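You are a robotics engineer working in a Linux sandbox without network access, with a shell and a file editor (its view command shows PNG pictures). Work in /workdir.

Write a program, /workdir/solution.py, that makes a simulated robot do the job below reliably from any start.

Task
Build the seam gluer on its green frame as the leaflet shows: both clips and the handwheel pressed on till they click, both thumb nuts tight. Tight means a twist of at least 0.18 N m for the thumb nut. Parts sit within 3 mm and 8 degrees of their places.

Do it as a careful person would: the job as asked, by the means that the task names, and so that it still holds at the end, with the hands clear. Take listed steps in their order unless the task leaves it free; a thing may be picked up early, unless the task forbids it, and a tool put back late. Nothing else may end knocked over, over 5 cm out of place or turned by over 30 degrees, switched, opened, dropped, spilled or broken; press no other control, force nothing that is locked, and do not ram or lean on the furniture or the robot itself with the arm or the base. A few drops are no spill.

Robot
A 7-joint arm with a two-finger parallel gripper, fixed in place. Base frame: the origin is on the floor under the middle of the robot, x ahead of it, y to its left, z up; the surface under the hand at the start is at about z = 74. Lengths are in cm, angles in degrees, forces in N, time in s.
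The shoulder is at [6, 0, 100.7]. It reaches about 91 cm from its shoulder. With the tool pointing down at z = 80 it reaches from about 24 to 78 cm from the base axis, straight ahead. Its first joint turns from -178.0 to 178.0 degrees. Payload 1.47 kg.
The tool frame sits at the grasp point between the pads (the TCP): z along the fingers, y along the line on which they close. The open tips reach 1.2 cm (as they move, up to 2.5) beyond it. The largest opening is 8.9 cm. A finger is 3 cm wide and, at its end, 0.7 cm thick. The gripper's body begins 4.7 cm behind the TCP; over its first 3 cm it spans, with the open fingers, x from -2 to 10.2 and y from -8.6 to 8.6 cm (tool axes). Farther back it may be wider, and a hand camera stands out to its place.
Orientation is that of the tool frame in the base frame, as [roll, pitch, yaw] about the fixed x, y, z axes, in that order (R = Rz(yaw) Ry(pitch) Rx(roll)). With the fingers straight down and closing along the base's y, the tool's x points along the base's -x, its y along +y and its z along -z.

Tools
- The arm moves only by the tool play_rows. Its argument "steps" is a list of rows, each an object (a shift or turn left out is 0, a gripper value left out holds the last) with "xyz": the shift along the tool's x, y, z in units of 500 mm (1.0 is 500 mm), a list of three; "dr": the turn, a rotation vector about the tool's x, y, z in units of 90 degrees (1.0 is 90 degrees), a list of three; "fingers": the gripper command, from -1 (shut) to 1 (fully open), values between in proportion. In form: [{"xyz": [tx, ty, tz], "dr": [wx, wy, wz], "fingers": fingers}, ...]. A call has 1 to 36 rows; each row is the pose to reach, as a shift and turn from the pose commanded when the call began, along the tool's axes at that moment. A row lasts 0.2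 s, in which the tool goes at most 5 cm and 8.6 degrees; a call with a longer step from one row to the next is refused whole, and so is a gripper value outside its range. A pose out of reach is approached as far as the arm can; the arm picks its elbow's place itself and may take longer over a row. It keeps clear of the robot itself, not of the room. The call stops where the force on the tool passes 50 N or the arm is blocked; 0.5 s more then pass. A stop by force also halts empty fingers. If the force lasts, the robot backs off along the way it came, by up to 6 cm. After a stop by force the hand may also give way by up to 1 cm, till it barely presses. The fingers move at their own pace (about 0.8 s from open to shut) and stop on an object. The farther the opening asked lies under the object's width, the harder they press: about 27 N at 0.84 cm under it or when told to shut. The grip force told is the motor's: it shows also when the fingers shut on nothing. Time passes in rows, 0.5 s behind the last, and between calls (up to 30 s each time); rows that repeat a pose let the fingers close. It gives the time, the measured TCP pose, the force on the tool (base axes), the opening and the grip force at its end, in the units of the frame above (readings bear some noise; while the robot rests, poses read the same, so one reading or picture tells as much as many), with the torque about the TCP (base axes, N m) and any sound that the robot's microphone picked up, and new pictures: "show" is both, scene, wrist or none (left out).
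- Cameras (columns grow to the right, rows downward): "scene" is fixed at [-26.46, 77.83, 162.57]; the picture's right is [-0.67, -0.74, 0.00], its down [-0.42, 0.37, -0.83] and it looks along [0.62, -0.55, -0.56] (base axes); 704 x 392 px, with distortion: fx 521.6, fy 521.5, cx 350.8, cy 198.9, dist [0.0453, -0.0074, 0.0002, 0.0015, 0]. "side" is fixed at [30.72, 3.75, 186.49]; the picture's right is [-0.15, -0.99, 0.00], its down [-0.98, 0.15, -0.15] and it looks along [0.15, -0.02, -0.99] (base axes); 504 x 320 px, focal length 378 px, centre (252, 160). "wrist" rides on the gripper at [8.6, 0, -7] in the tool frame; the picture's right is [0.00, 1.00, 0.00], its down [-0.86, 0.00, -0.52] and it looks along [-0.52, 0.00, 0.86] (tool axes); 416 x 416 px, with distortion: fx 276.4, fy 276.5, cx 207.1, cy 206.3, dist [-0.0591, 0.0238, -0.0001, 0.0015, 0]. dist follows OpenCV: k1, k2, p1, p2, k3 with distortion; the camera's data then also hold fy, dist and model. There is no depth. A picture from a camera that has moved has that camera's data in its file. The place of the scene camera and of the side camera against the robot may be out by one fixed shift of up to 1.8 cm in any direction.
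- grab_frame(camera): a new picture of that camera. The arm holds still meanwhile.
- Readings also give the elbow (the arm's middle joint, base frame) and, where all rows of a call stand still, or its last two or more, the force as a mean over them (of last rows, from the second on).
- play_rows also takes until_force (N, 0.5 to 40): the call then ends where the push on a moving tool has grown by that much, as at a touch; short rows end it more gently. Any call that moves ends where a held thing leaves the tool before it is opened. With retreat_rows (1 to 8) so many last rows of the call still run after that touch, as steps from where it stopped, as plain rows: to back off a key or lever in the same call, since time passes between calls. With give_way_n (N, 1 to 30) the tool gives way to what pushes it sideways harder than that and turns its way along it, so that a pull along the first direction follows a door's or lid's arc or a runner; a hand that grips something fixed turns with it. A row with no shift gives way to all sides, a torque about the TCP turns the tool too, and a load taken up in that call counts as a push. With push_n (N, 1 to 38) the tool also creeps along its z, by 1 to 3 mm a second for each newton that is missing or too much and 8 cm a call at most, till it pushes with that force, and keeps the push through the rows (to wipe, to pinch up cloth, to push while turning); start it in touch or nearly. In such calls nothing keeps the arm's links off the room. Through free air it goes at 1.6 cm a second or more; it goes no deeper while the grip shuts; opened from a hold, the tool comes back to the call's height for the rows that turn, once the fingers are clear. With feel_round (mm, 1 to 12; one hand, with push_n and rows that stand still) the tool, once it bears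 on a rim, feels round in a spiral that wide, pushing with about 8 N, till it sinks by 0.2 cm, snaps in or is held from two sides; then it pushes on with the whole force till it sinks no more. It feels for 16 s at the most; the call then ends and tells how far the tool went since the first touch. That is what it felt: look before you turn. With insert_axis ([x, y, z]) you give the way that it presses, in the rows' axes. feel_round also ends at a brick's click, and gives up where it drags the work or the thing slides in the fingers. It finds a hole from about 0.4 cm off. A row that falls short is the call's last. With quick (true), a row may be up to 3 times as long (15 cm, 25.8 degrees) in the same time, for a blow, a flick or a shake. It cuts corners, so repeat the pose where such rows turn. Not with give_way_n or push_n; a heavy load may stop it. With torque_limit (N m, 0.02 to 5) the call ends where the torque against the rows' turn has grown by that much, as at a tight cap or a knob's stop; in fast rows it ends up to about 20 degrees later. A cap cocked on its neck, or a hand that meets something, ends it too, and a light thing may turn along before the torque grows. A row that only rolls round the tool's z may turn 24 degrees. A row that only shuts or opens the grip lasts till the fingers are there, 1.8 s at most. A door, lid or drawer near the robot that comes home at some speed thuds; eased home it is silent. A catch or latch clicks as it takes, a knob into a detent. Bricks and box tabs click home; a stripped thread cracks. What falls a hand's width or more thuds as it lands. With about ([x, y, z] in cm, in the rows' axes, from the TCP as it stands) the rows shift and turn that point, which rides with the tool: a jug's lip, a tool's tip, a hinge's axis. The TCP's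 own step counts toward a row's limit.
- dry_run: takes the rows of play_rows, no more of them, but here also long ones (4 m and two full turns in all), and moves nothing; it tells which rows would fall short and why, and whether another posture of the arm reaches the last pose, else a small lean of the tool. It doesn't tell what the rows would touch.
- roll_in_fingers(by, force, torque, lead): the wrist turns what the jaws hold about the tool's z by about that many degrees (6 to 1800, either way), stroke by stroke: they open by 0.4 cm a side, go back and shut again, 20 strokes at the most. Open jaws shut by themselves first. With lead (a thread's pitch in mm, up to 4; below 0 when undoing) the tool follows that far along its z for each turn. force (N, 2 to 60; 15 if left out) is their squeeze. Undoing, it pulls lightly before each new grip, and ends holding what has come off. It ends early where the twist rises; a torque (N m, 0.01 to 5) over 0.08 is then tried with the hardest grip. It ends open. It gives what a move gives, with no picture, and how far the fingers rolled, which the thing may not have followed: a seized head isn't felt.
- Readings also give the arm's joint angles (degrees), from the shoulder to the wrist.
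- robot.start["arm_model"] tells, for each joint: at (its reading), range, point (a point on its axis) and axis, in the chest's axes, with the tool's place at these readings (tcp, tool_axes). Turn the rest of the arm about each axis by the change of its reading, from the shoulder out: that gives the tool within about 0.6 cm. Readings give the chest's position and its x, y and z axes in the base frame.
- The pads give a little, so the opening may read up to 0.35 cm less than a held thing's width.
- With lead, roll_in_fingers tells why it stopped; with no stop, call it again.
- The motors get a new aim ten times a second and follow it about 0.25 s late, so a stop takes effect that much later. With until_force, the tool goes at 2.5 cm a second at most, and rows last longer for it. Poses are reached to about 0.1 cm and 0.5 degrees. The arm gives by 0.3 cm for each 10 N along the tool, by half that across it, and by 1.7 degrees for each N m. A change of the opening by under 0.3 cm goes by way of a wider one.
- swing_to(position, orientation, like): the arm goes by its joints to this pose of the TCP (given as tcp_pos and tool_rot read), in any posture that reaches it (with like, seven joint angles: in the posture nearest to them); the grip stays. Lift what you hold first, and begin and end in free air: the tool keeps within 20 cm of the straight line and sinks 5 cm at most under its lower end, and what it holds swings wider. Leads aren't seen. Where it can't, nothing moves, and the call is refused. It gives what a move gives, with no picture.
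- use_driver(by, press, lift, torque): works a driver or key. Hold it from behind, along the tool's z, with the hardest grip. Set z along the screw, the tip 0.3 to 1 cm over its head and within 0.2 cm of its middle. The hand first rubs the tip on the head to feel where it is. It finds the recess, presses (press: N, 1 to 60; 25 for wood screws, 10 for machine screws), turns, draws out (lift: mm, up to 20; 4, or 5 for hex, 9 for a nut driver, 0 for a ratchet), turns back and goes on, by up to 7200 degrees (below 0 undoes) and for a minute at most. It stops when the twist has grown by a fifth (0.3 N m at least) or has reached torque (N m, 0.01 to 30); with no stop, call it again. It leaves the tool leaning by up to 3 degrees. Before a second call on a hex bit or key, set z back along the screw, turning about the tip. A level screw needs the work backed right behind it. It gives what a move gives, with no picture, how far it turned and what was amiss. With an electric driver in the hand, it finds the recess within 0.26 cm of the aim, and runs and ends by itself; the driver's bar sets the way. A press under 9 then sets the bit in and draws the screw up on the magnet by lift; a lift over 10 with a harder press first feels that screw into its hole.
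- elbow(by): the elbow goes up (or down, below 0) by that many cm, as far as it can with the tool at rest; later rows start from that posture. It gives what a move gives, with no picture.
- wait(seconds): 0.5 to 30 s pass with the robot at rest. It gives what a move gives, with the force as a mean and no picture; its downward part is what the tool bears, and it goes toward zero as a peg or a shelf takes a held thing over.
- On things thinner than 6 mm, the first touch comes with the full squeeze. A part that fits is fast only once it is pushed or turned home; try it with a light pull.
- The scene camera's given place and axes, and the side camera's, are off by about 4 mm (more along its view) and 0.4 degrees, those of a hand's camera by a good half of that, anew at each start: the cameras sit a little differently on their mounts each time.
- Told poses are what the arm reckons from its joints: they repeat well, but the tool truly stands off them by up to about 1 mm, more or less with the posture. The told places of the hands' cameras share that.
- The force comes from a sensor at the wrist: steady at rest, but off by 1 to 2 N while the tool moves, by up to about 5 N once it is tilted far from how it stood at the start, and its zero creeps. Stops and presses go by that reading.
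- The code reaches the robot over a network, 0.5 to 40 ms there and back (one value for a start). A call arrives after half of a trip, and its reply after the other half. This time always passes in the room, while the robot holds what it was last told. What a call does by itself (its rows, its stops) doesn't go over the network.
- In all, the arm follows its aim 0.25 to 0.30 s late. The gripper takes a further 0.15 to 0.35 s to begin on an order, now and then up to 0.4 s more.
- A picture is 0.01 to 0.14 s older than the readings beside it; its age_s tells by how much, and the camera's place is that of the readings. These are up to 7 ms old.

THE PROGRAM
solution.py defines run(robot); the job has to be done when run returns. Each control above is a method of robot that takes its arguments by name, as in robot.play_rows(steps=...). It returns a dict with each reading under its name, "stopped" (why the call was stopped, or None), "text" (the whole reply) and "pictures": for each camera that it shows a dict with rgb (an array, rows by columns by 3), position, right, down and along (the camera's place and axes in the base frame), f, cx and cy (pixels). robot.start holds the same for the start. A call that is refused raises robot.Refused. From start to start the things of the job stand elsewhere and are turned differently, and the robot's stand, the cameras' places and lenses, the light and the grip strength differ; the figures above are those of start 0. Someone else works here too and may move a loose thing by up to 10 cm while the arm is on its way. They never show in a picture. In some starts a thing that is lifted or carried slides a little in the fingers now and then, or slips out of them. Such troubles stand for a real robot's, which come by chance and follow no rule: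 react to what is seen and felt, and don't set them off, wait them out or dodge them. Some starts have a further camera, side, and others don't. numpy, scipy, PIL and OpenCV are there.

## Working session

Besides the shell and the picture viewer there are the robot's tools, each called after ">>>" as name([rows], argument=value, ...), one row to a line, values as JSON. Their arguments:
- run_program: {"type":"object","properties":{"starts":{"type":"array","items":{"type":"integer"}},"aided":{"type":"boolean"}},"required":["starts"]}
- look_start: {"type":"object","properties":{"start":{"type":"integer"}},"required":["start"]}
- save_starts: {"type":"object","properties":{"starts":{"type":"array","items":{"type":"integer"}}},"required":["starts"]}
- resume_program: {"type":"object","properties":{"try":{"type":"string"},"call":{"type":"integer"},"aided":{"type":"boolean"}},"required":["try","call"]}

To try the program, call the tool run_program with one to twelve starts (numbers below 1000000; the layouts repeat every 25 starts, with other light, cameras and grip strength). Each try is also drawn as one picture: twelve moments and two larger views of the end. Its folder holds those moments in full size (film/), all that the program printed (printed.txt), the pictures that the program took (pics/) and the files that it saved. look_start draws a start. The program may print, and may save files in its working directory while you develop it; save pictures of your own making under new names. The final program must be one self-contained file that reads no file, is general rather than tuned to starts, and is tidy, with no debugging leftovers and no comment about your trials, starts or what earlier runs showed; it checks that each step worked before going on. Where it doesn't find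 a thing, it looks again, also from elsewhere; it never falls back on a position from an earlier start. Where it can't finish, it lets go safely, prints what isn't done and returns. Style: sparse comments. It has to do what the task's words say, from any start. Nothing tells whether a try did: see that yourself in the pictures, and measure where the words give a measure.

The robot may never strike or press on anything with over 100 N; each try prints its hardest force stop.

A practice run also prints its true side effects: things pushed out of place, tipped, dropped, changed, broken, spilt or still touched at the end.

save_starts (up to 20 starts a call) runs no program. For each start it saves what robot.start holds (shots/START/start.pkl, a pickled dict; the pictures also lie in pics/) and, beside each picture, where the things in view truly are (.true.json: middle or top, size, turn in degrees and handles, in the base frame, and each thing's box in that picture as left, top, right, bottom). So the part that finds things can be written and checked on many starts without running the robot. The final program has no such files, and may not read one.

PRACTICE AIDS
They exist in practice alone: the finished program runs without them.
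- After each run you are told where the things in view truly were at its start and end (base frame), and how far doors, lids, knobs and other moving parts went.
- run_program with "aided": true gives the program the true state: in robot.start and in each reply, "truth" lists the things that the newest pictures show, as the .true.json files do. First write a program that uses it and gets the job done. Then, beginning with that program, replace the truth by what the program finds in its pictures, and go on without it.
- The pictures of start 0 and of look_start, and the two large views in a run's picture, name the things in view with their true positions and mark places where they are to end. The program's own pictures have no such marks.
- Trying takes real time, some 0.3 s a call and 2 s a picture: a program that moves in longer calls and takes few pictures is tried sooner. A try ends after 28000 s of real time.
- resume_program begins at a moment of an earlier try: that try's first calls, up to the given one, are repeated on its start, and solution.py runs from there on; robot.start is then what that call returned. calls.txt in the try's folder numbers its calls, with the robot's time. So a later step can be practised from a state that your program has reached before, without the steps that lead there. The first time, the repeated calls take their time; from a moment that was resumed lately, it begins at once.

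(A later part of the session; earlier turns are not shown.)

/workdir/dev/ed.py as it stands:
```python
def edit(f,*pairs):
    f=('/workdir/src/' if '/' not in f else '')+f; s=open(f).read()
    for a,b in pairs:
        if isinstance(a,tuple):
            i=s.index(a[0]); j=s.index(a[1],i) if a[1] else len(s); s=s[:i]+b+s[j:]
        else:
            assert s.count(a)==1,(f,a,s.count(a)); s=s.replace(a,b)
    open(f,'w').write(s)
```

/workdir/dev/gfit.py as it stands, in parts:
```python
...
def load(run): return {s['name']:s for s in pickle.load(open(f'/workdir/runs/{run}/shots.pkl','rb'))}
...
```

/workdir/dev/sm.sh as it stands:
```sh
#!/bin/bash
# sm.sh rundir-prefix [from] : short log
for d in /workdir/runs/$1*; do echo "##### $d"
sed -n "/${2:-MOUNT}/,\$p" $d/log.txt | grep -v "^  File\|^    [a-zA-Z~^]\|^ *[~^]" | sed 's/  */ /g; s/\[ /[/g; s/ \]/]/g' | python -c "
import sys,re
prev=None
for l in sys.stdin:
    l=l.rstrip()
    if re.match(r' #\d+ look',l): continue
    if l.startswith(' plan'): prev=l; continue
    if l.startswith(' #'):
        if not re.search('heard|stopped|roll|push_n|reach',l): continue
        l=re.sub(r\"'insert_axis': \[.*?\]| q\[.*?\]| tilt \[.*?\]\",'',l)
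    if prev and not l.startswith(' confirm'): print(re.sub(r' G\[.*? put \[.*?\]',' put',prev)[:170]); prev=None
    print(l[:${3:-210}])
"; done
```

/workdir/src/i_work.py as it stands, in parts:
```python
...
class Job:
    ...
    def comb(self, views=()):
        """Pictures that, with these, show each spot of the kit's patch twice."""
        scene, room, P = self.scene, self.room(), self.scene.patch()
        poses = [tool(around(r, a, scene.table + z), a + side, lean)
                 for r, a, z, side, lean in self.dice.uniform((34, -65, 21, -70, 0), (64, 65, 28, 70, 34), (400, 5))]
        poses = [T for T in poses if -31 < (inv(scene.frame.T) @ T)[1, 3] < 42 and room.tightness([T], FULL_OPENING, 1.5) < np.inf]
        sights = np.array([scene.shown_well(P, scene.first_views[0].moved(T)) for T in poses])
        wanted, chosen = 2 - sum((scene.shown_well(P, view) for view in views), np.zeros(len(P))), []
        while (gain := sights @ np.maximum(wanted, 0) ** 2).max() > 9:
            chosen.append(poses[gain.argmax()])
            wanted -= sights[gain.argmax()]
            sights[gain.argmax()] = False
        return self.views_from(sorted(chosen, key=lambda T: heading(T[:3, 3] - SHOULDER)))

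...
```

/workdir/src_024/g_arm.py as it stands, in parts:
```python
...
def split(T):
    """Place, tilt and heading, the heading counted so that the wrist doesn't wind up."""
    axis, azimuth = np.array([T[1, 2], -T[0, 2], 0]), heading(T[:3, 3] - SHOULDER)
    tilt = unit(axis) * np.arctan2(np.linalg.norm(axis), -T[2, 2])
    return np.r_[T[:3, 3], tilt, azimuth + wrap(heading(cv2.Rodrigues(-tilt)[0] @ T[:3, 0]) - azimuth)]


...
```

```bash
cd /workdir; cat src/d_parts.py src/e_hand.py src/g_arm.py
```

```text
# ---------------------------------------------------------------- the kit

def slider(height, top, bottom):
    def outline(w):
        return ([(-w, 0)] + (arc(0, 0, 0.53, 180, 0, 7) if bottom else []) + [(w, 0), (w, height)]
                + (arc(0, height, 0.53, 0, -180, 7) if top else []) + [(-w, height)])
    return Shape([Prism(1, -0.96, -0.675, outline(1.6)), Prism(1, -0.675, 0.675, outline(1.06)),
                  Prism(1, 0.675, 0.96, outline(1.6))], 0.15)


def slab(x, y, height, bore, holes):
    return Shape([Prism(2, 0, height, rect(-x, x, -y, y), *(circle(u, v, bore) for u, v in holes))], 0.2)


def rounded(x, y, r):
    return [p for k, (u, v) in enumerate(((1, 1), (-1, 1), (-1, -1), (1, -1)))
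            for p in arc(u * (x - r), v * (y - r), r, 90 * k, 90 * k + 90, 4)]


def roller(radius, tail):
    return Shape(spindle((0.45, -tail, -6.35), (0.73, -6.35, -5), (radius, -5, 5), (0.73, 5, 6.35), (0.45, 6.35, 8.6)))


def frame_shape():
    prisms = [box(-9.8, 8.2, -9, 9, 0, 0.93)]
    upright = [(-2.2, 0.93), (3.99, 0.93), (3.99, 7.57), (3.85, 7.57), (3.29, 6.97), (3.29, 6.16), (2.2, 6.16),
               (2.2, 11.65), (1.1, 11.65), (1.1, 3.93), (-1.1, 3.93), (-1.1, 11.65), (-2.2, 11.65)]
    for s in (1, -1):
        prisms += [Prism(1, s * 6.83, s * 8.01, upright),
                   box(-7.88, -3.55, s * 3.7, s * 5.12, 0.93, 7.35), box(5.0, 7.41, s * 3.7, s * 5.12, 0.93, 6.9),
                   Prism(1, -3, 3, rect(min(s * 3.05, s * 3.45), max(s * 3.05, s * 3.45), 0.93, 1.55)),
                   box(-2, 2, s * 5.83, s * 6.23, 0.93, 1.55)]
        prisms += [Prism(2, z0, z1, circle(x, s * y, r, 12)) for x, y, r, z0, z1 in (
            (1.66, 7.42, 0.26, 11.65, 12.5), (-1.66, 7.42, 0.26, 11.65, 12.5), (-6.92, 4.4, 0.28, 7.35, 10.55),
            (-4.12, 4.4, 0.25, 7.35, 9.35), (6.23, 4.4, 0.25, 6.9, 8.12))]
    return Shape(prisms, 0.3, lambda P: (abs(P[:, 2] - 11.45) < 0.35) & (abs(P[:, 1]) > 6))


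class Kind:
    """A sort of thing. colour bounds its tint; twins names its axes of half turns, a capital that of any turn."""

    def __init__(self, name, shape, colour, twins="z", count=1):
        self.name, self.shape, self.colour, self.count = name, shape, np.float32(colour), count
        self.middle, self.size = (shape.low + shape.high) / 2, shape.high - shape.low
        self.round = next(("XYZ".index(a) for a in twins if a.isupper()), None)
        axes = [np.eye(3)["xyz".index(a)] for a in twins if a.islower()]
        self.twins = [np.eye(4)] + [pose(self.middle) @ turn(axis, 180) @ pose(-self.middle) for axis in axes]
        self.lookalikes = [np.eye(4)]
        self.grey = colour in (METAL, WHITE, BLACK)
        self.plans = {}

    def painted(self, P):
        """Which of these points have its colour: of a roller only the barrel."""
        return abs(P[:, 1]) < (5.1 if self.round == 1 else np.inf)

    def lying(self, R, level):
        """The pose with this turn that rests on the level."""
        return shift(z=level - apply(R, self.shape.wire)[:, 2].min()) @ R

    def nearest_twin(self, T, like):
        """Of the poses that look the same as T, the one turned least from like."""
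        twins = [T @ S for S in self.twins]
        if self.round is not None:
            a, b = (self.round + 1) % 3, (self.round + 2) % 3
            turns = [U[:3, :3].T @ like[:3, :3] for U in twins]
            twins = [U @ turn(np.eye(3)[self.round], heading((R[a, a] + R[b, b], R[b, a] - R[a, b]))) for U, R in zip(twins, turns)]
        return min(twins, key=lambda U: angle(U, like))

    def span(self, rest):
        """The turn about the vertical after which it looks the same."""
        if self.round is not None:
            return 0 if abs(rest[2, self.round]) > 0.9 else 360 / len(self.twins)
        return 180 if any((rest @ S @ inv(rest))[2, 2] > 0.9 for S in self.twins[1:]) else 360

    def plan(self, rest):
        """Seen from above: points and directions of its lower edges, points on it and points around it."""
        key = rest.round(2).tobytes()
        if key not in self.plans:
            eye = apply(inv(rest), [60, 50, 1e4])
            k = self.shape.seen_from(eye)[0]
            P, tangent = apply(rest, self.shape.P[k]), self.shape.tangent[k] @ rest[:3, :3].T
            k = np.flatnonzero((abs(tangent[:, 2]) < 0.8) & (P[:, 2] < P[:, 2].min() + (4 if self is FRAME else 7)))
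            k = k[np.linspace(0, len(k) - 1, 56).astype(int)]
            skin, wire = (Q[self.painted(Q)] for Q in (self.shape.skin, self.shape.wire))
            skin = skin[~self.shape.hides(skin + 0.2 * unit(eye), eye)]
            skin, wire = apply(rest, skin[np.linspace(0, len(skin) - 1, 23).astype(int)]), apply(rest, wire)
            ways = np.c_[circle(0, 0, 1), np.zeros(16)]
            halo = wire[np.argmax(wire @ ways.T, 0)] + ways * (0.6 + 0.25 * np.ptp(P[k, 2]))
            self.plans[key] = P[k], tangent[k], skin, halo
        return self.plans[key]


GREEN = (-1.3, 0.1, -0.8, -0.2, -0.05, 0.35)
WOOD = (-0.9, 0.3, 0.15, 0.42, 0.15, 0.45)
METAL = (-0.5, 0.9, -0.08, 0.08, -0.14, 0.14)
BRASS = (-0.9, 0.6, 0.1, 0.36, 0.42, 0.95)
BLACK = (-2.0, -0.25, -0.1, 0.1, -0.25, 0.08)
WHITE = (0.1, 1.2, -0.05, 0.1, -0.08, 0.12)

FRAME = Kind("frame", frame_shape(), GREEN, "")
RACK = Kind("rack", Shape([box(-9.25, 9.25, -8, 8, 0, 0.45), box(-9.25, 9.25, 7, 8, 0.45, 2.9),
                           box(-9.25, 9.25, -8, -7, 0.45, 2.9)], 0.3), WOOD)
REST = Kind("plate rest", Shape([box(-7.5, 7.5, 2, 3, 0, 1.4), box(-7.5, 7.5, -3, -2, 0, 1.4),
                                 box(-1.2, 1.2, -2, 2, 0, 0.6)], 0.3), WOOD)
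CRADLE = Kind("wheel cradle", Shape([box(-2.6, 2.6, -1.6, 1.6, 0, 1.2)], 0.3), WOOD)
PAN = Kind("paste pan", Shape([Prism(2, 0.3, 3.6, rounded(2.9, 5.7, 0.66), rounded(2.66, 5.46, 0.45)),
                               Prism(2, 0, 0.3, rounded(2.9, 5.7, 0.66))], 0.25), METAL)
LOW = Kind("low bronze bearing", slider(1.8, True, False), (-1.2, 0.7, 0.08, 0.36, 0.28, 0.95), "z", 2)
TALL = Kind("tall white bearing", slider(3.8, True, True), WHITE, "xyz", 2)
BLOCK = Kind("black pressure block", slider(2.08, False, True), BLACK, "z", 2)
STEEL = Kind("steel paste roller", roller(2.2, 10.8), METAL, "Y")
RUBBER = Kind("red rubber roller", roller(1.6, 8.6), (-0.8, 0.2, 0.55, 1.2, -0.1, 0.25), "Yz")
ROD = Kind("brass metering rod", Shape(spindle((0.38, -8.25, -5), (0.54, -6.7, -6.3), (0.6, -5, 5), (0.38, 5, 8.25),
                                               (0.54, 6.3, 6.7), (0.78, 8.25, 10.4))), BRASS, "Y")
CLIP = Kind("orange clip", slab(2.4, 0.9, 1.4, 0.28, [(1.66, 0), (-1.66, 0)]),
            (-0.8, 0.3, 0.45, 0.8, 0.3, 0.8), "xyz", 2)
WHEEL = Kind("handwheel", Shape([Prism(1, -0.9, 0.9, circle(0, 0, 2.09, 24), circle(0, 0, 0.5)),
                                 Prism(1, -1.12, -0.9, circle(0, 0, 1.25, 24))]), BLACK, "Y")
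PLATE = Kind("yellow delivery plate", slab(1.9, 5.6, 0.8, 0.34, [(0, 4.4), (0, -4.4)]),
             (-0.3, 0.6, -0.02, 0.24, 0.42, 1.05), "xyz")
FEED = Kind("feed table", slab(2.9, 5.6, 0.6, 0.355, [(u, v) for u in (1.4, -1.4) for v in (4.4, -4.4)]), METAL, "xyz")
GUIDE = Kind("blue side guide", slab(2.7, 0.8, 1.2, 0.35, [(1.4, 0), (-1.4, 0)]),
             (-0.8, 0.4, -0.6, -0.2, -0.6, -0.2), "xyz", 2)
NUT = Kind("thumb nut", Shape([Prism(2, 0, 0.4, circle(0, 0, 0.7), circle(0, 0, 0.28)),
                               Prism(2, 0.4, 1.42, circle(0, 0, 1.28, 24), circle(0, 0, 0.28))], 0.15), BRASS, "Z", 2)
FRAME.lookalikes = [pose(FRAME.middle) @ turn(EZ, a) @ pose(-FRAME.middle) for a in (0, 90, 180, 270)]
for _kind in (STEEL, ROD, WHEEL):
    _kind.lookalikes += [shift(y=share * _kind.middle[1]) @ turn(EZ, 180) for share in (0, 2.3)]
for _kind in (LOW, TALL, BLOCK):
    _kind.lookalikes.append(turn(EZ, 90))
PARTS = (PAN, LOW, STEEL, ROD, TALL, RUBBER, BLOCK, CLIP, WHEEL, PLATE, FEED, GUIDE, NUT)


# ---------------------------------------------------------------- the hand

def fingertip(width):
    """How far the tips reach beyond the TCP at this opening."""
    return np.sqrt(5.5 ** 2 - (width / 2 - 0.9) ** 2) - 2.99


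def hand_boxes(width):
    """The hand's room as low and high corners in tool axes; the first four are the fingers."""
    h, tip = width / 2, fingertip(width)
    sided = [(1.55, 0.72, tip - 1.0, tip), (1.55, 1.45, tip - 4.0, tip - 1.0),
             (1.7, 2.3, tip - 4.8, tip - 4.0), (2.0, 4.2, -9.0, tip - 4.8)]
    boxes = [((-x, min(s * h, s * (h + t)), z0), (x, max(s * h, s * (h + t)), z1)) for x, t, z0, z1 in sided for s in (1, -1)]
    body = [((-2.0, -5.0, -6.2), (2.75, 5.0, -4.55)), ((-2.45, -5.0, -7.7), (3.1, 5.0, -6.2)),
            ((-3.8, -5.2, -17.0), (3.8, 5.2, -7.7)), ((-5.75, -1.7, -11.8), (-3.8, 1.7, -8.0)),
            ((-4.8, -4.8, -30.0), (4.8, 4.8, -17.0))]
    camera = [((6.4, -2.1, -10.4), (11.3, 2.1, -5.4)), ((3.0, -0.8, -13.5), (8.0, 0.8, -8.5))]
    return np.array(boxes + body + camera)


def corners(boxes):
    return np.where(np.array(list(itertools.product((0, 1), repeat=3)))[:, None], boxes[:, 1], boxes[:, 0])


@functools.lru_cache(32)
def finger_screen(width):
    """What of the hand can hide things from its camera."""
    h, tip = width / 2, fingertip(width)
    return Shape([box(-x, x, s * (h + t0), s * (h + t1), z0, z1) for s in (1, -1) for x, t0, t1, z0, z1 in (
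        (1.62, 0.03, 0.8, tip - 4.2, tip + 0.05), (1.1, 0.8, 1.45, tip - 4.2, tip - 1.2), (1.8, 0, 2.0, -6, tip - 3.7),
        (1.8, 2.0, 4.0, -6, tip - 5))], 9)


def finger_shape(width):
    """The fingers, with only those edges that stand out against the table."""
    h, tip = width / 2, fingertip(width)
    return Shape([box(-1.39, 1.61, s * h, s * (h + 0.68), tip - 4.2, tip - 0.22) for s in (1, -1)], 0.15,
                 lambda P: (P[:, 2] < tip - 3.5) | ((abs(P[:, 1]) > h + 0.6) & (P[:, 2] < tip - 1.2))
                 | ((P[:, 0] > 1.3) & (abs(P[:, 1]) < h + 0.6)))


# ---------------------------------------------------------------- the arm

SHOULDER = np.array([6.0, 0.0, 100.7])
UPPER_ARM, FOREARM, FULL_OPENING, STIFFNESS = 29.77, 35.12, 8.88, 20.0
DOWN = pose(R=np.diag([1.0, -1.0, -1.0]))


class Mishap(Exception):
    """Something went wrong that another attempt may mend; the greater the weight, the less likely."""

    def __init__(self, text, weight=1):
        super().__init__(text)
        self.weight = weight


def tool(p, yaw, lean=0.0):
    """The tool pointing down with its camera toward yaw, its tip leaning toward the camera's side."""
    return pose(p) @ turn(EZ, yaw) @ turn(EY, -lean) @ DOWN


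def around(radius, azimuth, z):
    return np.r_[SHOULDER[:2] + radius * turn(EZ, azimuth)[:2, 0], z]


def split(T):
    """Place, tilt and heading, the heading counted so that the wrist doesn't wind up."""
    axis, azimuth = np.array([T[1, 2], -T[0, 2], 0]), heading(T[:3, 3] - SHOULDER)
    tilt = unit(axis) * np.arctan2(np.linalg.norm(axis), -T[2, 2])
    return np.r_[T[:3, 3], tilt, azimuth + wrap(heading(cv2.Rodrigues(-tilt)[0] @ T[:3, 0]) - azimuth)]


def join(c):
    return pose(c[:3], cv2.Rodrigues(c[3:6])[0]) @ turn(EZ, c[6]) @ DOWN


def line(A, B, step):
    """The poses after A on the way to B."""
    a, b = split(A), split(B)
    n = int(max(gap(A, B) / step, (abs(a[6] - b[6]) + np.degrees(np.linalg.norm(a[3:6] - b[3:6]))) / 7.5)) + 1
    return [join(a + (b - a) * (k + 1) / n) for k in range(n)]


def wrist(T):
    z = T[:3, 2]
    back = SHOULDER - T[:3, 3]
    return T[:3, 3] - 24.7 * z + 7.6 * unit(back - (back @ z) * z)


def strain(T):
    """How awkward the pose is for the arm: 0 at ease, infinite beyond its reach or its wrist's range."""
    out = wrist(T) - SHOULDER
    length, twist = np.linalg.norm(out), abs(split(T)[6] - heading(T[:3, 3] - SHOULDER))
    if not 14 < length < 64.6 or twist > 155:
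        return np.inf
    bend = np.degrees(np.arccos((FOREARM ** 2 + length ** 2 - UPPER_ARM ** 2) / (2 * FOREARM * length)))
    forearm = turn(EZ, heading(out)) @ turn(EY, bend + 12.7 - np.degrees(np.arcsin(out[2] / length)))
    along, aside, up = T[:3, 2] @ forearm[:3, :3]
    flex = np.degrees(np.arccos(np.clip(along, -1, 1)))
    if flex < 8 or up > 0.3 * abs(aside):
        return np.inf
    return max(length - 62.5, 0) + max(25 - flex, 0) / 10 + max(twist - 95, 0) / 40


def camera_pose(picture):
    U, _, V = np.linalg.svd(np.array([picture["right"], picture["down"], picture["along"]], float).T)
    return pose(picture["position"], U @ V)


class Arm:
    """aim is the pose last commanded, pose the one measured."""

    def __init__(self, robot):
        self.robot, self.reply, self.heard = robot, robot.start, collections.Counter()
        self.aim = self.pose
        self.mount = inv(self.pose) @ camera_pose(robot.start["pictures"]["wrist"])
        self.correction = np.eye(4)

    @property
    def pose(self):
        return reading_pose(self.reply)

    @property
    def width(self):
        return self.reply["gripper_width"]

    @property
    def force(self):
        return np.array(self.reply["contact_force"], float)

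    def call(self, name, **arguments):
        """Gives whether the call ran to its end."""
        try:
            self.reply = getattr(self.robot, name)(**arguments)
        except self.robot.Refused as refusal:
            raise Mishap(f"the robot refused a move ({refusal})") from None
        self.aim = self.pose
        self.heard.update(re.findall(r"\w+", " ".join(re.findall(r"heard: (.*)", self.reply["text"]))))
        return not self.reply["stopped"] and "out of reach" not in self.reply["text"]

    def follow(self, poses, opening=None, **options):
        fingers = {} if opening is None else {"fingers": float(np.clip(2 * opening / FULL_OPENING - 1, -1, 1))}
        for i in range(0, len(poses), 36):
            way = [self.aim] + poses[i:i + 36]
            steps = [inv(way[0]) @ T for T in way[1:]]
            rows = [{"xyz": (S[:3, 3] / 50).tolist(), "dr": (rotvec(S) * 2 / np.pi).tolist(), **fingers} for S in steps]
            ran = self.call("play_rows", steps=rows, **options)
            aim = way[-1] if ran else min(line(way[0], way[-1], 0.05), key=lambda T: gap(T, self.pose))
            if ran and "until_force" in options:
                self.aim = aim
            elif "push_n" not in options and gap(aim, self.pose) < 0.3 and angle(aim, self.pose) < 1.5:
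                miss = np.r_[self.pose[:3, 3] - aim[:3, 3], rotvec(self.pose @ inv(aim))]
                self.aim = nudge(aim, 0.2 * miss * ran)
            if not ran:
                return False
        return True

    def move(self, *goals, opening=None, step=4.0):
        """Through free air, by way of each goal."""
        poses = [self.aim]
        for goal in goals:
            poses += line(poses[-1], goal, step)
        if not self.follow(poses[1:], opening):
            raise Mishap(f"a move fell short ({self.reply['stopped'] or 'out of reach'})")

    def rise(self, by, step=1.5):
        self.move(raised(self.aim, by), step=step)

    def probe(self, goal, force, step):
        """Toward the goal till something resists. Gives whether the way was free."""
        return self.follow(line(self.aim, goal, step), until_force=force)

    def feel(self, way):
        """Feels round for an opening, pushing along way."""
        free = self.force
        self.follow([self.aim] * 5, push_n=10, feel_round=4, insert_axis=(way @ self.aim[:3, :3]).tolist())
        self.ease(way, free)

    def ease(self, way, free):
        """Takes back the push along way, till the force reads as it did in free air."""
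        back = min((self.force - free) @ way + 1, 0) / STIFFNESS
        if back < -0.08:
            self.follow([pose(back * way * k / 4) @ self.aim for k in (1, 2, 3, 4)])
            self.aim = self.pose

    def fingers(self, opening):
        self.follow([self.aim] * 2, opening)

    def look(self):
        picture = self.robot.grab_frame(camera="wrist")["pictures"]["wrist"]
        camera = camera_pose(picture)
        return View(picture, camera @ self.correction, camera @ inv(self.mount), finger_screen(round(self.width, 1)))
```

```bash
cd /workdir/dev; cat c10.py; cat hooks.py; cat rv.py; cat build.py; cat stress.py; ls ../runs | tail -30
```

```text
from rv import *
for r in sys.argv[1:]:
    L=looks(r); S=state(r,40); V=[view(L,n) for n in list(L) if n<=33]
    for v in V:
        if v is not None and V.index(v)<16: pass
    full=S.things; S.things=[S.frame]; S.first_views=V
    J=Job.__new__(Job); J.scene=S; J.held=None; J.dice=np.random.default_rng(0); J.views_from=lambda poses:[V[0].moved(T) for T in poses]
    P=S.patch(); t=time.time(); c0=sum(S.shown_well(P,v).astype(int) for v in V); W=J.comb(V); c=sum(S.shown_well(P,v).astype(int) for v in V+W)
    print(r,len(P),'before',np.bincount(c0)[:3],'views',len(W),'after',np.bincount(c)[:3],f'{time.time()-t:.1f}s', apply(inv(S.frame.T),P[c==0])[:,:2].round().astype(int).tolist())
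    S.things=full; P=S.patch(); t=time.time(); W2=J.comb(V+W); c=sum(S.shown_well(P,v).astype(int) for v in V+W+W2); print('   second',len(W2),np.bincount(c)[:3],f'{time.time()-t:.1f}s')
    W=J.comb(); c=sum(S.shown_well(P,v).astype(int) for v in W); print('   fresh',len(W),np.bincount(c)[:3])


# ================= development hooks
import pickle, traceback, os, time, re
np.set_printoptions(precision=2, suppress=True, linewidth=200)
NAME = {v: n for n, v in list(globals().items()) if isinstance(v, Kind) and n.isupper()}
STATE = dict(calls=0, looks=[], job=None, t0=time.time(), rt=0)
def log(*a):
    with open('log.txt', 'a') as f: print(*a, file=f)
def rel(T):
    j = STATE['job']
    F = j.scene.frame.T if j.scene.frame else np.eye(4)
    U = inv(F) @ T
    return f"{U[:3, 3]} r{np.degrees(rotvec(U)).round(1)}"
def hand(T):
    j = STATE['job']; F = j.scene.frame.T if j.scene.frame else np.eye(4); c = split(T)
    return f"{(inv(F) @ T)[:3, 3]} yaw {c[6]:.1f} tilt {np.degrees(c[3:5]).round(1)}"
def err(kind, T):
    tr = STATE.get('truth')
    if not tr: return ''
    tr = tr['things'] if isinstance(tr, dict) else tr
    c = [np.array(o['centre']) - apply(T, kind.middle) for o in tr if o['name'] == kind.name]
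    return f"T-E {min(c, key=np.linalg.norm)}" if c and min(map(np.linalg.norm, c)) < 4 else ''
class Spy:
    def __init__(self, r): self.r = r
    def __getattr__(self, n):
        f = getattr(self.r, n)
        if n in ('start', 'Refused'): return f
        def g(**k):
            t = time.time(); x = f(**k); STATE['rt'] += time.time() - t
            if n == 'grab_frame': STATE['truth'] = x.get('truth')
            return x
        return g
def wrap_(cls, name, after=None, before=None):
    f = getattr(cls, name)
    def g(self, *a, **k):
        if before: before(self, *a, **k)
        r = f(self, *a, **k)
        if after: after(self, r, *a, **k)
        return r
    setattr(cls, name, g)
def _call(self, r, name, **k):
    STATE['calls'] += 1; R = self.reply
    if time.time() - STATE['t0'] > globals().get('LIMIT', 3600): raise SystemExit
    opts = {a: b for a, b in k.items() if a != 'steps'}
    extra = ' | '.join(l for l in R['text'].split('\n') if not re.match(r'\s*(time_s|tcp_pos|tool_rot|contact_force|ft_torque|gripper_width|grip_force|joint angles|joints allow|mean force|elbow|chest)', l))
    log(f"   #{STATE['calls']} t{R['time_s']:.0f} {name[:4]} {len(k.get('steps', ()))} {opts or ''} -> {hand(self.pose)} F{np.array(R['contact_force']).round(1)} w{R['gripper_width']:.2f} q{np.round(R['joint angles']).astype(int)[[2,4,5,6]]} {extra[:500].replace('the force on the tool changed by as much as was asked; the commanded pose now lies on the row', '').replace('s line, as far along as the tool got', '')}")
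wrap_(Arm, 'call', _call)
def _look(self, v):
    STATE['calls'] += 1; v.number = STATE['calls']
    STATE['looks'].append((v.number, v.camera, v.hand, self.width)); log(f"   #{v.number} look")
    pickle.dump(STATE['looks'], open('looks.pkl', 'wb'))
wrap_(Arm, 'look', _look)
def things(j): return [(NAME[t.kind], t.T, t.loose, t.score, 0) for t in j.scene.things]
def _mount(self, kind, seat, *a, **k):
    log(f"== MOUNT {NAME[kind]} {seat} after call {STATE['calls']} real {time.time() - STATE['t0']:.0f} robot {STATE['rt']:.0f}")
    pickle.dump(dict(things=things(self), borders=[(s.prisms[0].lo, s.prisms[0].hi, s.prisms[0].rings[0], T) for s, T in self.scene.borders],
                     table=self.scene.table, mount=self.arm.mount, correction=self.arm.correction), open(f"state{STATE['calls']}.pkl", 'wb'))
def _after(self, r, kind, *a):
    if self.arm.robot.start.get('truth') is None: return
    if kind in LATCHING: self.arm.look()
    tr = STATE.get('truth') or []; tr = tr['things'] if isinstance(tr, dict) else tr; out = []
    for k, seats, *_ in STEPS:
        for o in tr:
            if o['name'] == k.name:
                d = min((apply(inv(self.scene.frame.T), o['centre']) - k.middle - s for s in seats), key=np.linalg.norm)
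                if 0.22 < np.linalg.norm(d) < 5: out.append(f"{NAME[k]} {d}")
    if out: log('  OFF', *out)
wrap_(Job, 'mount', _after, _mount)
wrap_(Job, 'survey', lambda self, r: log('SURVEY frame', self.scene.frame.T[:3, 3], 'corr', self.arm.correction[:3, 3], [(round(heading(T[:3, 0])), s.low[:2], round(float(s.high[1]), 1)) for s, T in self.scene.borders], '\n' + '\n'.join(f"     {NAME[t.kind]} {t.middle} {t.score:.2f}" for t in self.scene.things)))
wrap_(Job, 'plan', lambda self, p, thing, place: log(f"  plan {NAME[thing.kind]} at {thing.middle} NONE") if p is None else log(f"  plan {NAME[thing.kind]} at {thing.middle} cost {p.cost:.1f} pick {hand(p.at)} w{p.width:.2f} G{p.grip[:3, 3]} put {hand(p.goal @ p.grip)} drop {p.drop:.1f}", 'direct' if p.place is place else 'STAGE'))
wrap_(Scene, 'confirm', lambda self, t, thing, views: log('  confirm', 'LOST' if t is None else f"{t.score:.2f} moved {t.middle - thing.middle} {angle(t.T, thing.T):.1f} {err(t.kind, t.T)}"))
def _held(self, view): STATE['g'] = self.grip
def _held2(self, r, view):
    k = self.held.kind; a, b, slid, firm = self.debug; m = lambda g: apply(inv(g), k.middle); T = view.hand @ inv(self.grip)
    log(f"  held {a:.2f} slid {m(self.grip) - m(STATE['g'])} {angle(self.grip, STATE['g']):.1f} | firm {m(inv(firm) @ view.hand) - m(STATE['g'])} | loose {b:.2f} {m(inv(slid) @ view.hand) - m(STATE['g'])} {angle(slid, firm):.1f} {err(k, T)}")
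wrap_(Job, 'see_held', _held2, _held)
wrap_(Job, 'line_up', lambda self, r, plan: log(f"  aim -> tool {hand(r[0])} drop {r[1]:.1f}"))
def _as0(self, *a): self.debug = None
wrap_(Scene, 'astray', lambda self, r, thing, views: log("  inspect", 'hidden' if self.debug is None else f"{'ASTRAY' if r is not None else 'ok'} {self.debug[0]:.2f} free {self.debug[1]:.2f} {(self.debug[2] - thing.T)[:3, 3]} {angle(thing.kind.nearest_twin(self.debug[2], thing.T), thing.T):.1f}", err(thing.kind, thing.T)), _as0)
wrap_(Scene, 'find_stray', lambda self, r, kind, flats, fallen: log('  stray', *[f'{rel(t.T)} {t.score:.2f} {err(kind, t.T)};' for t in r[:2]]))
wrap_(Job, 'rescue', before=lambda self, thing: log('  DRAG', NAME[thing.kind]))
_cr = choose_rescue
def choose_rescue(room, thing):
    w = _cr(room, thing); log('  rescue', w and f'{hand(w[0])} open {w[1]:.1f} by {w[2]}'); return w
wrap_(Job, 'look_for', before=lambda self, kind, *a, **k: log('  LOOK FOR', NAME[kind]))
_Mishap = Mishap.__init__
def _mi(self, *a): log('  MISHAP', *a); _Mishap(self, *a)
Mishap.__init__ = _mi
_init = Job.__init__
def _ji(self, robot): _init(self, robot); STATE['job'] = self
Job.__init__ = _ji
_run = run
def run(robot):
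    if RESUME:
        S = pickle.loads(RESUME[1]); STATE['calls'] = RESUME[0] - 1
        def survey(self):
            self.arm.mount, self.arm.correction, self.scene.table = S['mount'], S['correction'], S['table']
            self.scene.borders = [(Shape([Prism(1, a, b, ring)], 99), T) for a, b, ring, T in S['borders']]
            for n, T, loose, score, regrips in S['things']:
                t = Thing(globals()[n], T, score); t.loose = loose; self.scene.things.append(t)
            self.scene.frame = self.scene.things[0]
        Job.survey = survey
        robot.start.setdefault('pictures', {})
        if 'wrist' not in robot.start['pictures']: robot.start['pictures']['wrist'] = robot.grab_frame(camera='wrist')['pictures']['wrist']; STATE['calls'] += 1
        done = {}
        for n, T, loose, *_ in S['things']: done[n] = done.get(n, 0) + (not loose)
        m = Job.mount
        def mount(self, kind, *a, **k):
            if done.get(NAME[kind], 0) > 0: done[NAME[kind]] -= 1; return
            return m(self, kind, *a, **k)
        Job.mount = mount
    if STOP:
        m2 = Job.mount
        def mount2(self, kind, *a, **k):
            if NAME[kind] == STOP: _mount(self, kind, *a); raise SystemExit
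            return m2(self, kind, *a, **k)
        Job.mount = mount2
    t0 = time.time()
    try: _run(Spy(robot))
    except SystemExit: pass
    except Exception: log(traceback.format_exc()); print(traceback.format_exc()[-600:])
    log(f"END real {time.time() - t0:.0f}s robot {STATE['rt']:.0f} cpu {time.process_time():.0f}")
from all import *
import glob,json
def rundir(r): return glob.glob(f'/workdir/runs/{r}*')[0]
def looks(r):
    d=rundir(r); L=pickle.load(open(d+'/looks.pkl','rb')); fs=sorted(glob.glob(d+'/pics/*_wrist.json'),key=lambda f:int(f.split('/')[-1].split('_')[0]))[-len(L):]; out={}
    for (n,cam,hand,w),f in zip(L,fs):
        p=json.load(open(f)); p['rgb']=cv2.imread(f[:-5]+'.png')[:,:,::-1]; out[n]=(p,cam,hand,w)
    return out
def view(L,n): p,cam,hand,w=L[n]; return View(p,cam,hand,finger_screen(round(w,1)))
def state(r,c=None):
    fs=sorted(glob.glob(rundir(r)+'/state*.pkl'),key=lambda f:int(f.split('state')[-1][:-4])); f=fs[-1] if c is None else [f for f in fs if int(f.split('state')[-1][:-4])<=c][-1]
    D=pickle.load(open(f,'rb')); S=Scene(D['table']); S.borders=[(Shape([Prism(1,a,b,ring)],99),T) for a,b,ring,T in D['borders']]
    for n,T,loose,score,rg in D['things']:
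        t=Thing(globals()[n],T,score); t.loose=loose; S.things.append(t)
    S.frame=S.things[0]; return S
def rp(S,p,r=(0,0,0)): return S.frame.T@nudge(pose(p),np.r_[0,0,0,np.radians(r)])
import sys,glob,pickle
# build.py final | dev [stop=KIND] [resume=run:call] [extra=file]
src=''.join(open(f).read() for f in sorted(glob.glob('/workdir/src/*.py')))
o=dict(a.split('=') for a in sys.argv[2:])
if sys.argv[1]=='dev':
    R=None
    for mark,line in (("        if slid_share > max(","        self.debug = share, slid_share, slid, T\n"),("        T = thing.kind.nearest_twin(T, thing.T)\n","        self.debug = share, best, T\n")):
        assert src.count(mark)==1,mark; src=src.replace(mark,line+mark)
    if 'resume' in o:
        r,c=o['resume'].split(':'); R=(int(c),open(glob.glob(f'/workdir/runs/{r}*/state{c}.pkl')[0],'rb').read())
    src+=f"\nRESUME = {R!r}\nSTOP = {o.get('stop')!r}\n"+(open(o['extra']).read() if 'extra' in o else '')+open('/workdir/dev/hooks.py').read()
open('/workdir/solution.py','w').write(src); compile(src,'s','exec')

# ---- development only: lets go of parts in mid-carry
import time as _t
_SP = dict(rng=None, done=set(), t0=_t.time())
P_DROP = {}
_line_up = Job.line_up
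def _stress(self, plan):
    if _SP['rng'] is None: _SP['rng'] = np.random.default_rng(int(abs(self.arm.correction[:3, 3]).sum() * 1e5) + SEED)
    rng, key = _SP['rng'], plan.place.T.tobytes()
    if _t.time() - _SP['t0'] > LIMIT: raise SystemExit
    if isinstance(plan.place, Seat) and key not in _SP['done']:
        _SP['done'].add(key)
        if rng.random() < P_DROP.get(plan.place.kind, P_ANY):
            room, goal = self.room(), plan.place.lookout @ plan.goal @ self.grip
            poses = [self.arm.aim]
            for g in (room.aloft(self.arm.aim, 5), room.aloft(goal, 5), goal): poses += line(poses[-1], g, 4.0)
            k = int(rng.integers(1, max(len(poses) - 1, 2)))
            log('  INJECT at', hand(poses[k]))
            if k > 1: self.arm.follow(poses[1:k])
            self.arm.follow((poses[k:] + [poses[-1]] * 4)[:4], min(self.arm.width + 1.5, 8.8)); self.arm.fingers(0)
            raise Mishap('injected drop')
    return _line_up(self, plan)
Job.line_up = _stress
016_start10
016_start4
016_start6
016_start7
016_start8
017_start0
017_start10
017_start4
017_start6
018_start6
019_start10
020_start10
021_start10
022_start0
022_start1
022_start2
022_start6
023_start0
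023_start1
023_start7
023_start9
024_start0
024_start10
024_start6
024_start9
025_start0
026_start12
026_start13
026_start14
026_start15
```

```bash
cd /workdir/dev; export OMP_NUM_THREADS=1; cat > /tmp/e.py <<'EOF'
from ed import edit
edit('i_work.py',
("""self.dice.uniform((34, -65, 21, -70, 0), (64, 65, 28, 70, 34), (400, 5))]""","""self.dice.uniform((34, -65, 21, -130, 0), (72, 65, 28, 130, 48), (900, 5))]"""))
EOF
PYTHONPATH=. python /tmp/e.py; python c10.py 026_start12 026_start15 024_start0 024_start6; cat all.py; python - <<'EOF'
import json,glob,numpy as np
R=[]
for f in glob.glob('/workdir/shots/*/pics/*.true.json'):
    t=json.load(open(f)); t=t['things'] if isinstance(t,dict) else t
    for o in t:
        c=o.get('centre')
        if c: R.append((round(float(np.hypot(c[0]-6,c[1]))),o['name'],[round(x) for x in c],f.split('/')[3]))
R=sorted(set((a,b,tuple(c),d) for a,b,c,d in R))
names=['bearing','block','clip','nut','guide','roller','rod','pan','plate','feed','wheel']
print([r for r in R if any(n in r[1] for n in names)][-25:])
EOF
```

```text
026_start12 649 before [107 101 150] views 7 after [ 6 24 92] 0.8s [[28, -45], [28, -42], [31, -45], [31, -42], [34, -45], [34, -42]]
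   second 2 [ 0 18 66] 1.5s
   fresh 13 [  0  16 156]
026_start15 646 before [ 51 117 193] views 7 after [  0  13 108] 0.6s []
   second 1 [15 16 68] 1.4s
   fresh 13 [ 13  14 144]
024_start0 638 before [ 76 116 161] views 7 after [  0  20 106] 0.7s []
   second 2 [ 8  8 81] 1.5s
   fresh 13 [  7  20 108]
024_start6 649 before [ 73 116 165] views 7 after [ 0 21 87] 0.7s []
   second 0 [ 4 23 95] 1.4s
   fresh 13 [  4   8 148]
from truth import *
NAME={v:n for n,v in list(globals().items()) if isinstance(v,Kind) and n.isupper()}
def describe(T):
    c=split(T); return f"yaw {c[6]:.0f} tilt {np.degrees(np.linalg.norm(c[3:6])):.0f}"
[(73, 'orange clip', (72, -32, 75), '5'), (73, 'yellow delivery plate', (66, 42, 76), '3'), (75, 'black pressure block', (78, 22, 75), '6'), (75, 'low bronze bearing', (73, 33, 75), '5'), (75, 'yellow delivery plate', (71, 38, 74), '11'), (76, 'yellow delivery plate', (70, 42, 74), '4'), (77, 'orange clip', (66, -48, 75), '6'), (77, 'paste pan', (78, 25, 76), '5'), (78, 'blue side guide', (75, 36, 75), '2'), (78, 'orange clip', (75, -36, 75), '4'), (79, 'low bronze bearing', (82, 21, 75), '0'), (79, 'thumb nut', (76, -36, 75), '6'), (80, 'black pressure block', (78, 36, 75), '9'), (80, 'black pressure block', (80, 31, 75), '3'), (80, 'blue side guide', (84, 17, 75), '7'), (80, 'thumb nut', (83, -25, 75), '9'), (80, 'yellow delivery plate', (70, 47, 74), '10'), (82, 'tall white bearing', (71, 49, 76), '2'), (82, 'thumb nut', (78, -39, 75), '1'), (84, 'black pressure block', (88, 20, 75), '0'), (84, 'orange clip', (82, -37, 75), '11'), (84, 'tall white bearing', (83, 32, 76), '7'), (86, 'blue side guide', (84, 37, 75), '4'), (86, 'blue side guide', (86, 32, 75), '6'), (86, 'thumb nut', (83, -39, 75), '8')]
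```

```bash
cd /workdir/dev; export OMP_NUM_THREADS=1; python build.py dev
```

```text
(no output)
```

>>> run_program(starts=[13,14,16,17])

```text
start 13: the program ran to its end; ended at 1093 s after 382 calls; force stops 0; side effects: none; picture: runs/027_start13/film.png
truly, at the start (base frame, cm): low bronze bearing middle [56.9, 15.4, 74.9], turned 115.0 degrees; low bronze bearing middle [32.6, 10.4, 74.9], turned 167.0 degrees; tall white bearing middle [34.4, 23.1, 75.9], turned 78.0 degrees; tall white bearing middle [39.2, -2.0, 75.9], turned 47.0 degrees; black pressure block middle [75.8, 23.1, 75.0], turned -81.0 degrees; black pressure block middle [48.6, 1.8, 75.0], turned 52.0 degrees; steel paste roller middle [49.4, -41.3, 77.5], turned 0.0 degrees; red rubber roller middle [56.9, -40.2, 77.5], turned 0.0 degrees; brass metering rod middle [63.4, -39.1, 77.4], turned 0.0 degrees; paste pan middle [70.4, -6.3, 75.8], turned 127.0 degrees; feed table middle [53.3, 26.3, 75.7], turned -90.0 degrees; yellow delivery plate middle [68.1, 19.2, 74.4], turned -95.0 degrees; blue side guide middle [37.2, -10.9, 74.6], turned 109.0 degrees; blue side guide middle [34.7, 3.7, 74.6], turned -92.0 degrees; orange clip middle [74.0, -39.0, 74.7], turned 142.0 degrees; thumb nut middle [63.3, -55.5, 74.7], turned -45.0 degrees
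truly, at the end (base frame, cm): low bronze bearing middle [57.0, -24.1, 78.9], turned 90.0 degrees; low bronze bearing middle [56.9, -9.2, 78.9], turned 90.0 degrees; tall white bearing middle [57.1, -9.2, 81.7], turned 90.0 degrees; tall white bearing middle [57.1, -24.1, 81.7], turned 90.0 degrees; black pressure block middle [57.1, -9.2, 84.7], turned -90.0 degrees; black pressure block middle [57.0, -24.1, 84.7], turned 90.0 degrees; steel paste roller middle [57.0, -17.6, 79.8], turned 0.0 degrees; red rubber roller middle [57.1, -16.8, 83.6], turned 0.0 degrees; brass metering rod middle [59.7, -15.6, 80.6], turned 0.0 degrees; paste pan middle [56.9, -16.7, 76.8], turned 90.0 degrees; feed table middle [51.5, -16.8, 81.7], turned 90.0 degrees; yellow delivery plate middle [63.1, -16.7, 81.4], turned 90.0 degrees; blue side guide middle [51.6, -21.1, 82.6], turned 90.0 degrees; blue side guide middle [51.5, -12.3, 82.6], turned -90.0 degrees; orange clip middle [57.0, -24.1, 86.5], turned 90.0 degrees; thumb nut middle [50.1, -12.3, 83.9], turned -5.0 degrees
the grip on the yellow delivery plate failed; trying again

start 14: the program ran to its end; ended at 1676 s after 622 calls; force stops 0; side effects: none; picture: runs/027_start14/film.png
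truly, at the start (base frame, cm): low bronze bearing middle [76.6, 41.2, 74.9], turned 118.0 degrees; low bronze bearing middle [54.6, 15.3, 74.9], turned 165.0 degrees; tall white bearing middle [38.3, -3.4, 75.9], turned 103.0 degrees; tall white bearing middle [63.2, 23.4, 75.9], turned -179.0 degrees; black pressure block middle [43.7, 11.5, 75.0], turned 150.0 degrees; black pressure block middle [59.2, 18.2, 75.0], turned -91.0 degrees; steel paste roller middle [49.4, -21.3, 77.5], turned 0.0 degrees; red rubber roller middle [56.9, -20.2, 77.5], turned 0.0 degrees; brass metering rod middle [63.4, -19.1, 77.4], turned 0.0 degrees; paste pan middle [70.8, 15.0, 75.8], turned -93.0 degrees; feed table middle [46.7, 46.5, 74.3], turned -94.0 degrees; yellow delivery plate middle [66.1, 34.4, 74.4], turned -68.0 degrees; blue side guide middle [34.4, 18.0, 74.6], turned -96.0 degrees; blue side guide middle [76.8, 32.2, 74.6], turned -147.0 degrees; orange clip middle [76.8, -23.6, 74.7], turned -82.0 degrees; thumb nut middle [61.7, -38.2, 74.7], turned 17.0 degrees
truly, at the end (base frame, cm): low bronze bearing middle [57.0, 10.7, 78.9], turned 90.0 degrees; low bronze bearing middle [56.9, -4.2, 78.9], turned 90.0 degrees; tall white bearing middle [57.0, -4.1, 81.9], turned 90.0 degrees; tall white bearing middle [57.0, 10.7, 81.7], turned 90.0 degrees; black pressure block middle [57.0, -4.1, 84.9], turned 90.0 degrees; black pressure block middle [57.0, 10.7, 84.7], turned 90.0 degrees; steel paste roller middle [56.9, 2.3, 79.9], turned -5.0 degrees; red rubber roller middle [57.1, 3.3, 83.7], turned -3.0 degrees; brass metering rod middle [59.8, 4.3, 80.6], turned 0.0 degrees; paste pan middle [57.1, 3.1, 77.3], turned -86.0 degrees; feed table middle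 [51.5, 3.3, 81.7], turned -90.0 degrees; yellow delivery plate middle [63.2, 3.3, 81.4], turned -90.0 degrees; blue side guide middle [51.5, -1.1, 82.6], turned -90.0 degrees; blue side guide middle [51.5, 7.7, 82.6], turned -90.0 degrees; orange clip middle [57.0, -4.1, 86.6], turned -91.0 degrees; thumb nut middle [50.1, 7.7, 83.9], turned -5.0 degrees
a move fell short (stopped in row 1: the held thing left the tool; the commanded pose is now the measured one); trying again
a move fell short (stopped in row 1: the held thing left the tool; the commanded pose is now the measured one); trying again
the grip on the black pressure block failed; trying again
A clip or the handwheel may be loose.
a move fell short (stopped in row 3: the held thing left the tool; the commanded pose is now the measured one); trying again
a move fell short (stopped in row 5: the held thing left the tool; the commanded pose is now the measured one); trying again

start 16: the program ran to its end; ended at 1136 s after 399 calls; force stops 0; side effects: none; picture: runs/027_start16/film.png
truly, at the start (base frame, cm): low bronze bearing middle [72.4, 19.2, 74.9], turned -152.0 degrees; low bronze bearing middle [39.2, 21.2, 74.9], turned 133.0 degrees; tall white bearing middle [47.7, 31.2, 75.9], turned 175.0 degrees; tall white bearing middle [45.8, 19.7, 75.9], turned -141.0 degrees; black pressure block middle [84.2, 35.1, 75.0], turned -180.0 degrees; black pressure block middle [63.3, 24.4, 75.0], turned -25.0 degrees; steel paste roller middle [49.4, -16.3, 77.5], turned 0.0 degrees; red rubber roller middle [56.9, -15.2, 77.5], turned 0.0 degrees; brass metering rod middle [63.4, -14.1, 77.4], turned 0.0 degrees; paste pan middle [71.9, 30.4, 75.8], turned -81.0 degrees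; feed table middle [45.4, 46.3, 74.3], turned -80.0 degrees; yellow delivery plate middle [61.8, 45.7, 75.4], turned -94.0 degrees; blue side guide middle [73.5, 43.1, 74.6], turned 2.0 degrees; blue side guide middle [52.6, 27.1, 74.6], turned 161.0 degrees; orange clip middle [72.8, 5.7, 74.7], turned -102.0 degrees; thumb nut middle [72.7, -12.4, 74.7], turned 45.0 degrees
truly, at the end (base frame, cm): low bronze bearing middle [57.1, 0.9, 78.9], turned -89.0 degrees; low bronze bearing middle [56.9, 15.8, 78.9], turned 90.0 degrees; tall white bearing middle [57.0, 15.8, 81.7], turned 90.0 degrees; tall white bearing middle [57.1, 0.9, 81.7], turned 90.0 degrees; black pressure block middle [57.1, 15.7, 84.7], turned 90.0 degrees; black pressure block middle [57.1, 1.0, 84.7], turned -90.0 degrees; steel paste roller middle [57.0, 7.4, 79.8], turned 0.0 degrees; red rubber roller middle [57.1, 8.4, 83.6], turned 180.0 degrees; brass metering rod middle [59.8, 9.5, 80.6], turned 0.0 degrees; paste pan middle [57.1, 8.3, 76.8], turned -90.0 degrees; feed table middle [51.5, 8.3, 81.7], turned -90.0 degrees; yellow delivery plate middle [63.3, 8.3, 81.4], turned -90.0 degrees; blue side guide middle [51.5, 12.7, 82.6], turned 90.0 degrees; blue side guide middle [51.6, 3.9, 82.6], turned 90.0 degrees; orange clip middle [57.0, 0.9, 86.5], turned -90.0 degrees; thumb nut middle [50.1, 3.9, 83.9], turned 25.0 degrees

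start 17: the program ran to its end; ended at 2431 s after 792 calls; force stops 0; side effects: none; picture: runs/027_start17/film.png
truly, at the start (base frame, cm): low bronze bearing middle [61.1, 14.5, 74.9], turned -60.0 degrees; low bronze bearing middle [47.4, 8.9, 74.9], turned 33.0 degrees; tall white bearing middle [73.7, 22.0, 75.9], turned 92.0 degrees; tall white bearing middle [54.1, 7.2, 75.9], turned 167.0 degrees; black pressure block middle [49.2, 17.1, 75.0], turned 177.0 degrees; black pressure block middle [44.0, 42.1, 75.0], turned -109.0 degrees; steel paste roller middle [54.4, -31.3, 77.5], turned 0.0 degrees; red rubber roller middle [61.9, -30.2, 77.5], turned 0.0 degrees; brass metering rod middle [68.4, -29.1, 77.4], turned 0.0 degrees; paste pan middle [76.1, -6.9, 75.8], turned -122.0 degrees; feed table middle [52.6, 33.2, 75.1], turned -95.0 degrees; yellow delivery plate middle [69.5, 30.8, 75.4], turned -89.0 degrees; blue side guide middle [73.6, 42.0, 74.6], turned -74.0 degrees; blue side guide middle [54.0, 16.4, 74.6], turned -163.0 degrees; orange clip middle [62.2, 7.5, 74.7], turned 177.0 degrees; thumb nut middle [45.7, -21.9, 74.7], turned -153.0 degrees
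truly, at the end (base frame, cm): low bronze bearing middle [62.0, 0.7, 78.9], turned -90.0 degrees; low bronze bearing middle [62.0, -14.1, 78.9], turned 90.0 degrees; tall white bearing middle [73.7, 22.0, 75.9], turned 92.0 degrees; tall white bearing middle [62.0, -14.2, 81.7], turned 90.0 degrees; black pressure block middle [49.2, 17.1, 75.0], turned 177.0 degrees; black pressure block middle [44.0, 42.1, 75.0], turned -109.0 degrees; steel paste roller middle [61.9, -7.9, 79.8], turned 0.0 degrees; red rubber roller middle [61.9, -30.2, 77.5], turned 0.0 degrees; brass metering rod middle [64.8, -5.7, 80.6], turned 0.0 degrees; paste pan middle [62.0, -6.7, 76.8], turned 90.0 degrees; feed table middle [52.6, 33.2, 75.1], turned -95.0 degrees; yellow delivery plate middle [69.5, 30.8, 75.4], turned -89.0 degrees; blue side guide middle [73.6, 42.0, 74.6], turned -74.0 degrees; blue side guide middle [54.0, 16.4, 74.6], turned -163.0 degrees; orange clip middle [62.2, 7.5, 74.7], turned 177.0 degrees; thumb nut middle [45.7, -21.9, 74.7], turned -153.0 degrees
a move fell short (out of reach); trying again
a move fell short (out of reach); trying again
a move fell short (out of reach); trying again
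a move fell short (out of reach); trying again
a move fell short (out of reach); trying again
the tall white bearing isn't where it was; trying again
the tall white bearing isn't where it was; trying again
the tall white bearing isn't where it was; trying again
a move fell short (out of reach); trying again
the tall white bearing isn't where it was; trying again
a move fell short (out of reach); trying again
a move fell short (out of reach); trying again
```

```bash
cd /workdir/dev; cat st.sh; ./st.sh 027_start17 0 150 260
```

```text
#!/bin/bash
# st.sh run [from] [n] : only mounts with trouble
bash /workdir/dev/sm.sh $1 "${2:-MOUNT}" ${4:-175} | grep -v "aim ->\|inspect ok\|roll 0\|row [0-9]*: '$" | python -c "
import sys,re
B=re.split(r'(?m)^(?===)',sys.stdin.read())
for b in B:
    if re.search('MISHAP|DRAG|STAGE|ASTRAY|LOOK|OFF(?! NUT)|END',b):
        b=re.sub(r' \| firm .*? \| loose',' loose',b); b=re.sub(r'pick \[.*?\] ','',b); b=re.sub(r'(stray .*?;).*',r'\1',b)
        print('\n'.join(b.strip().split('\n')[:${3:-40}]))
"bash: ./st.sh: Permission denied
```

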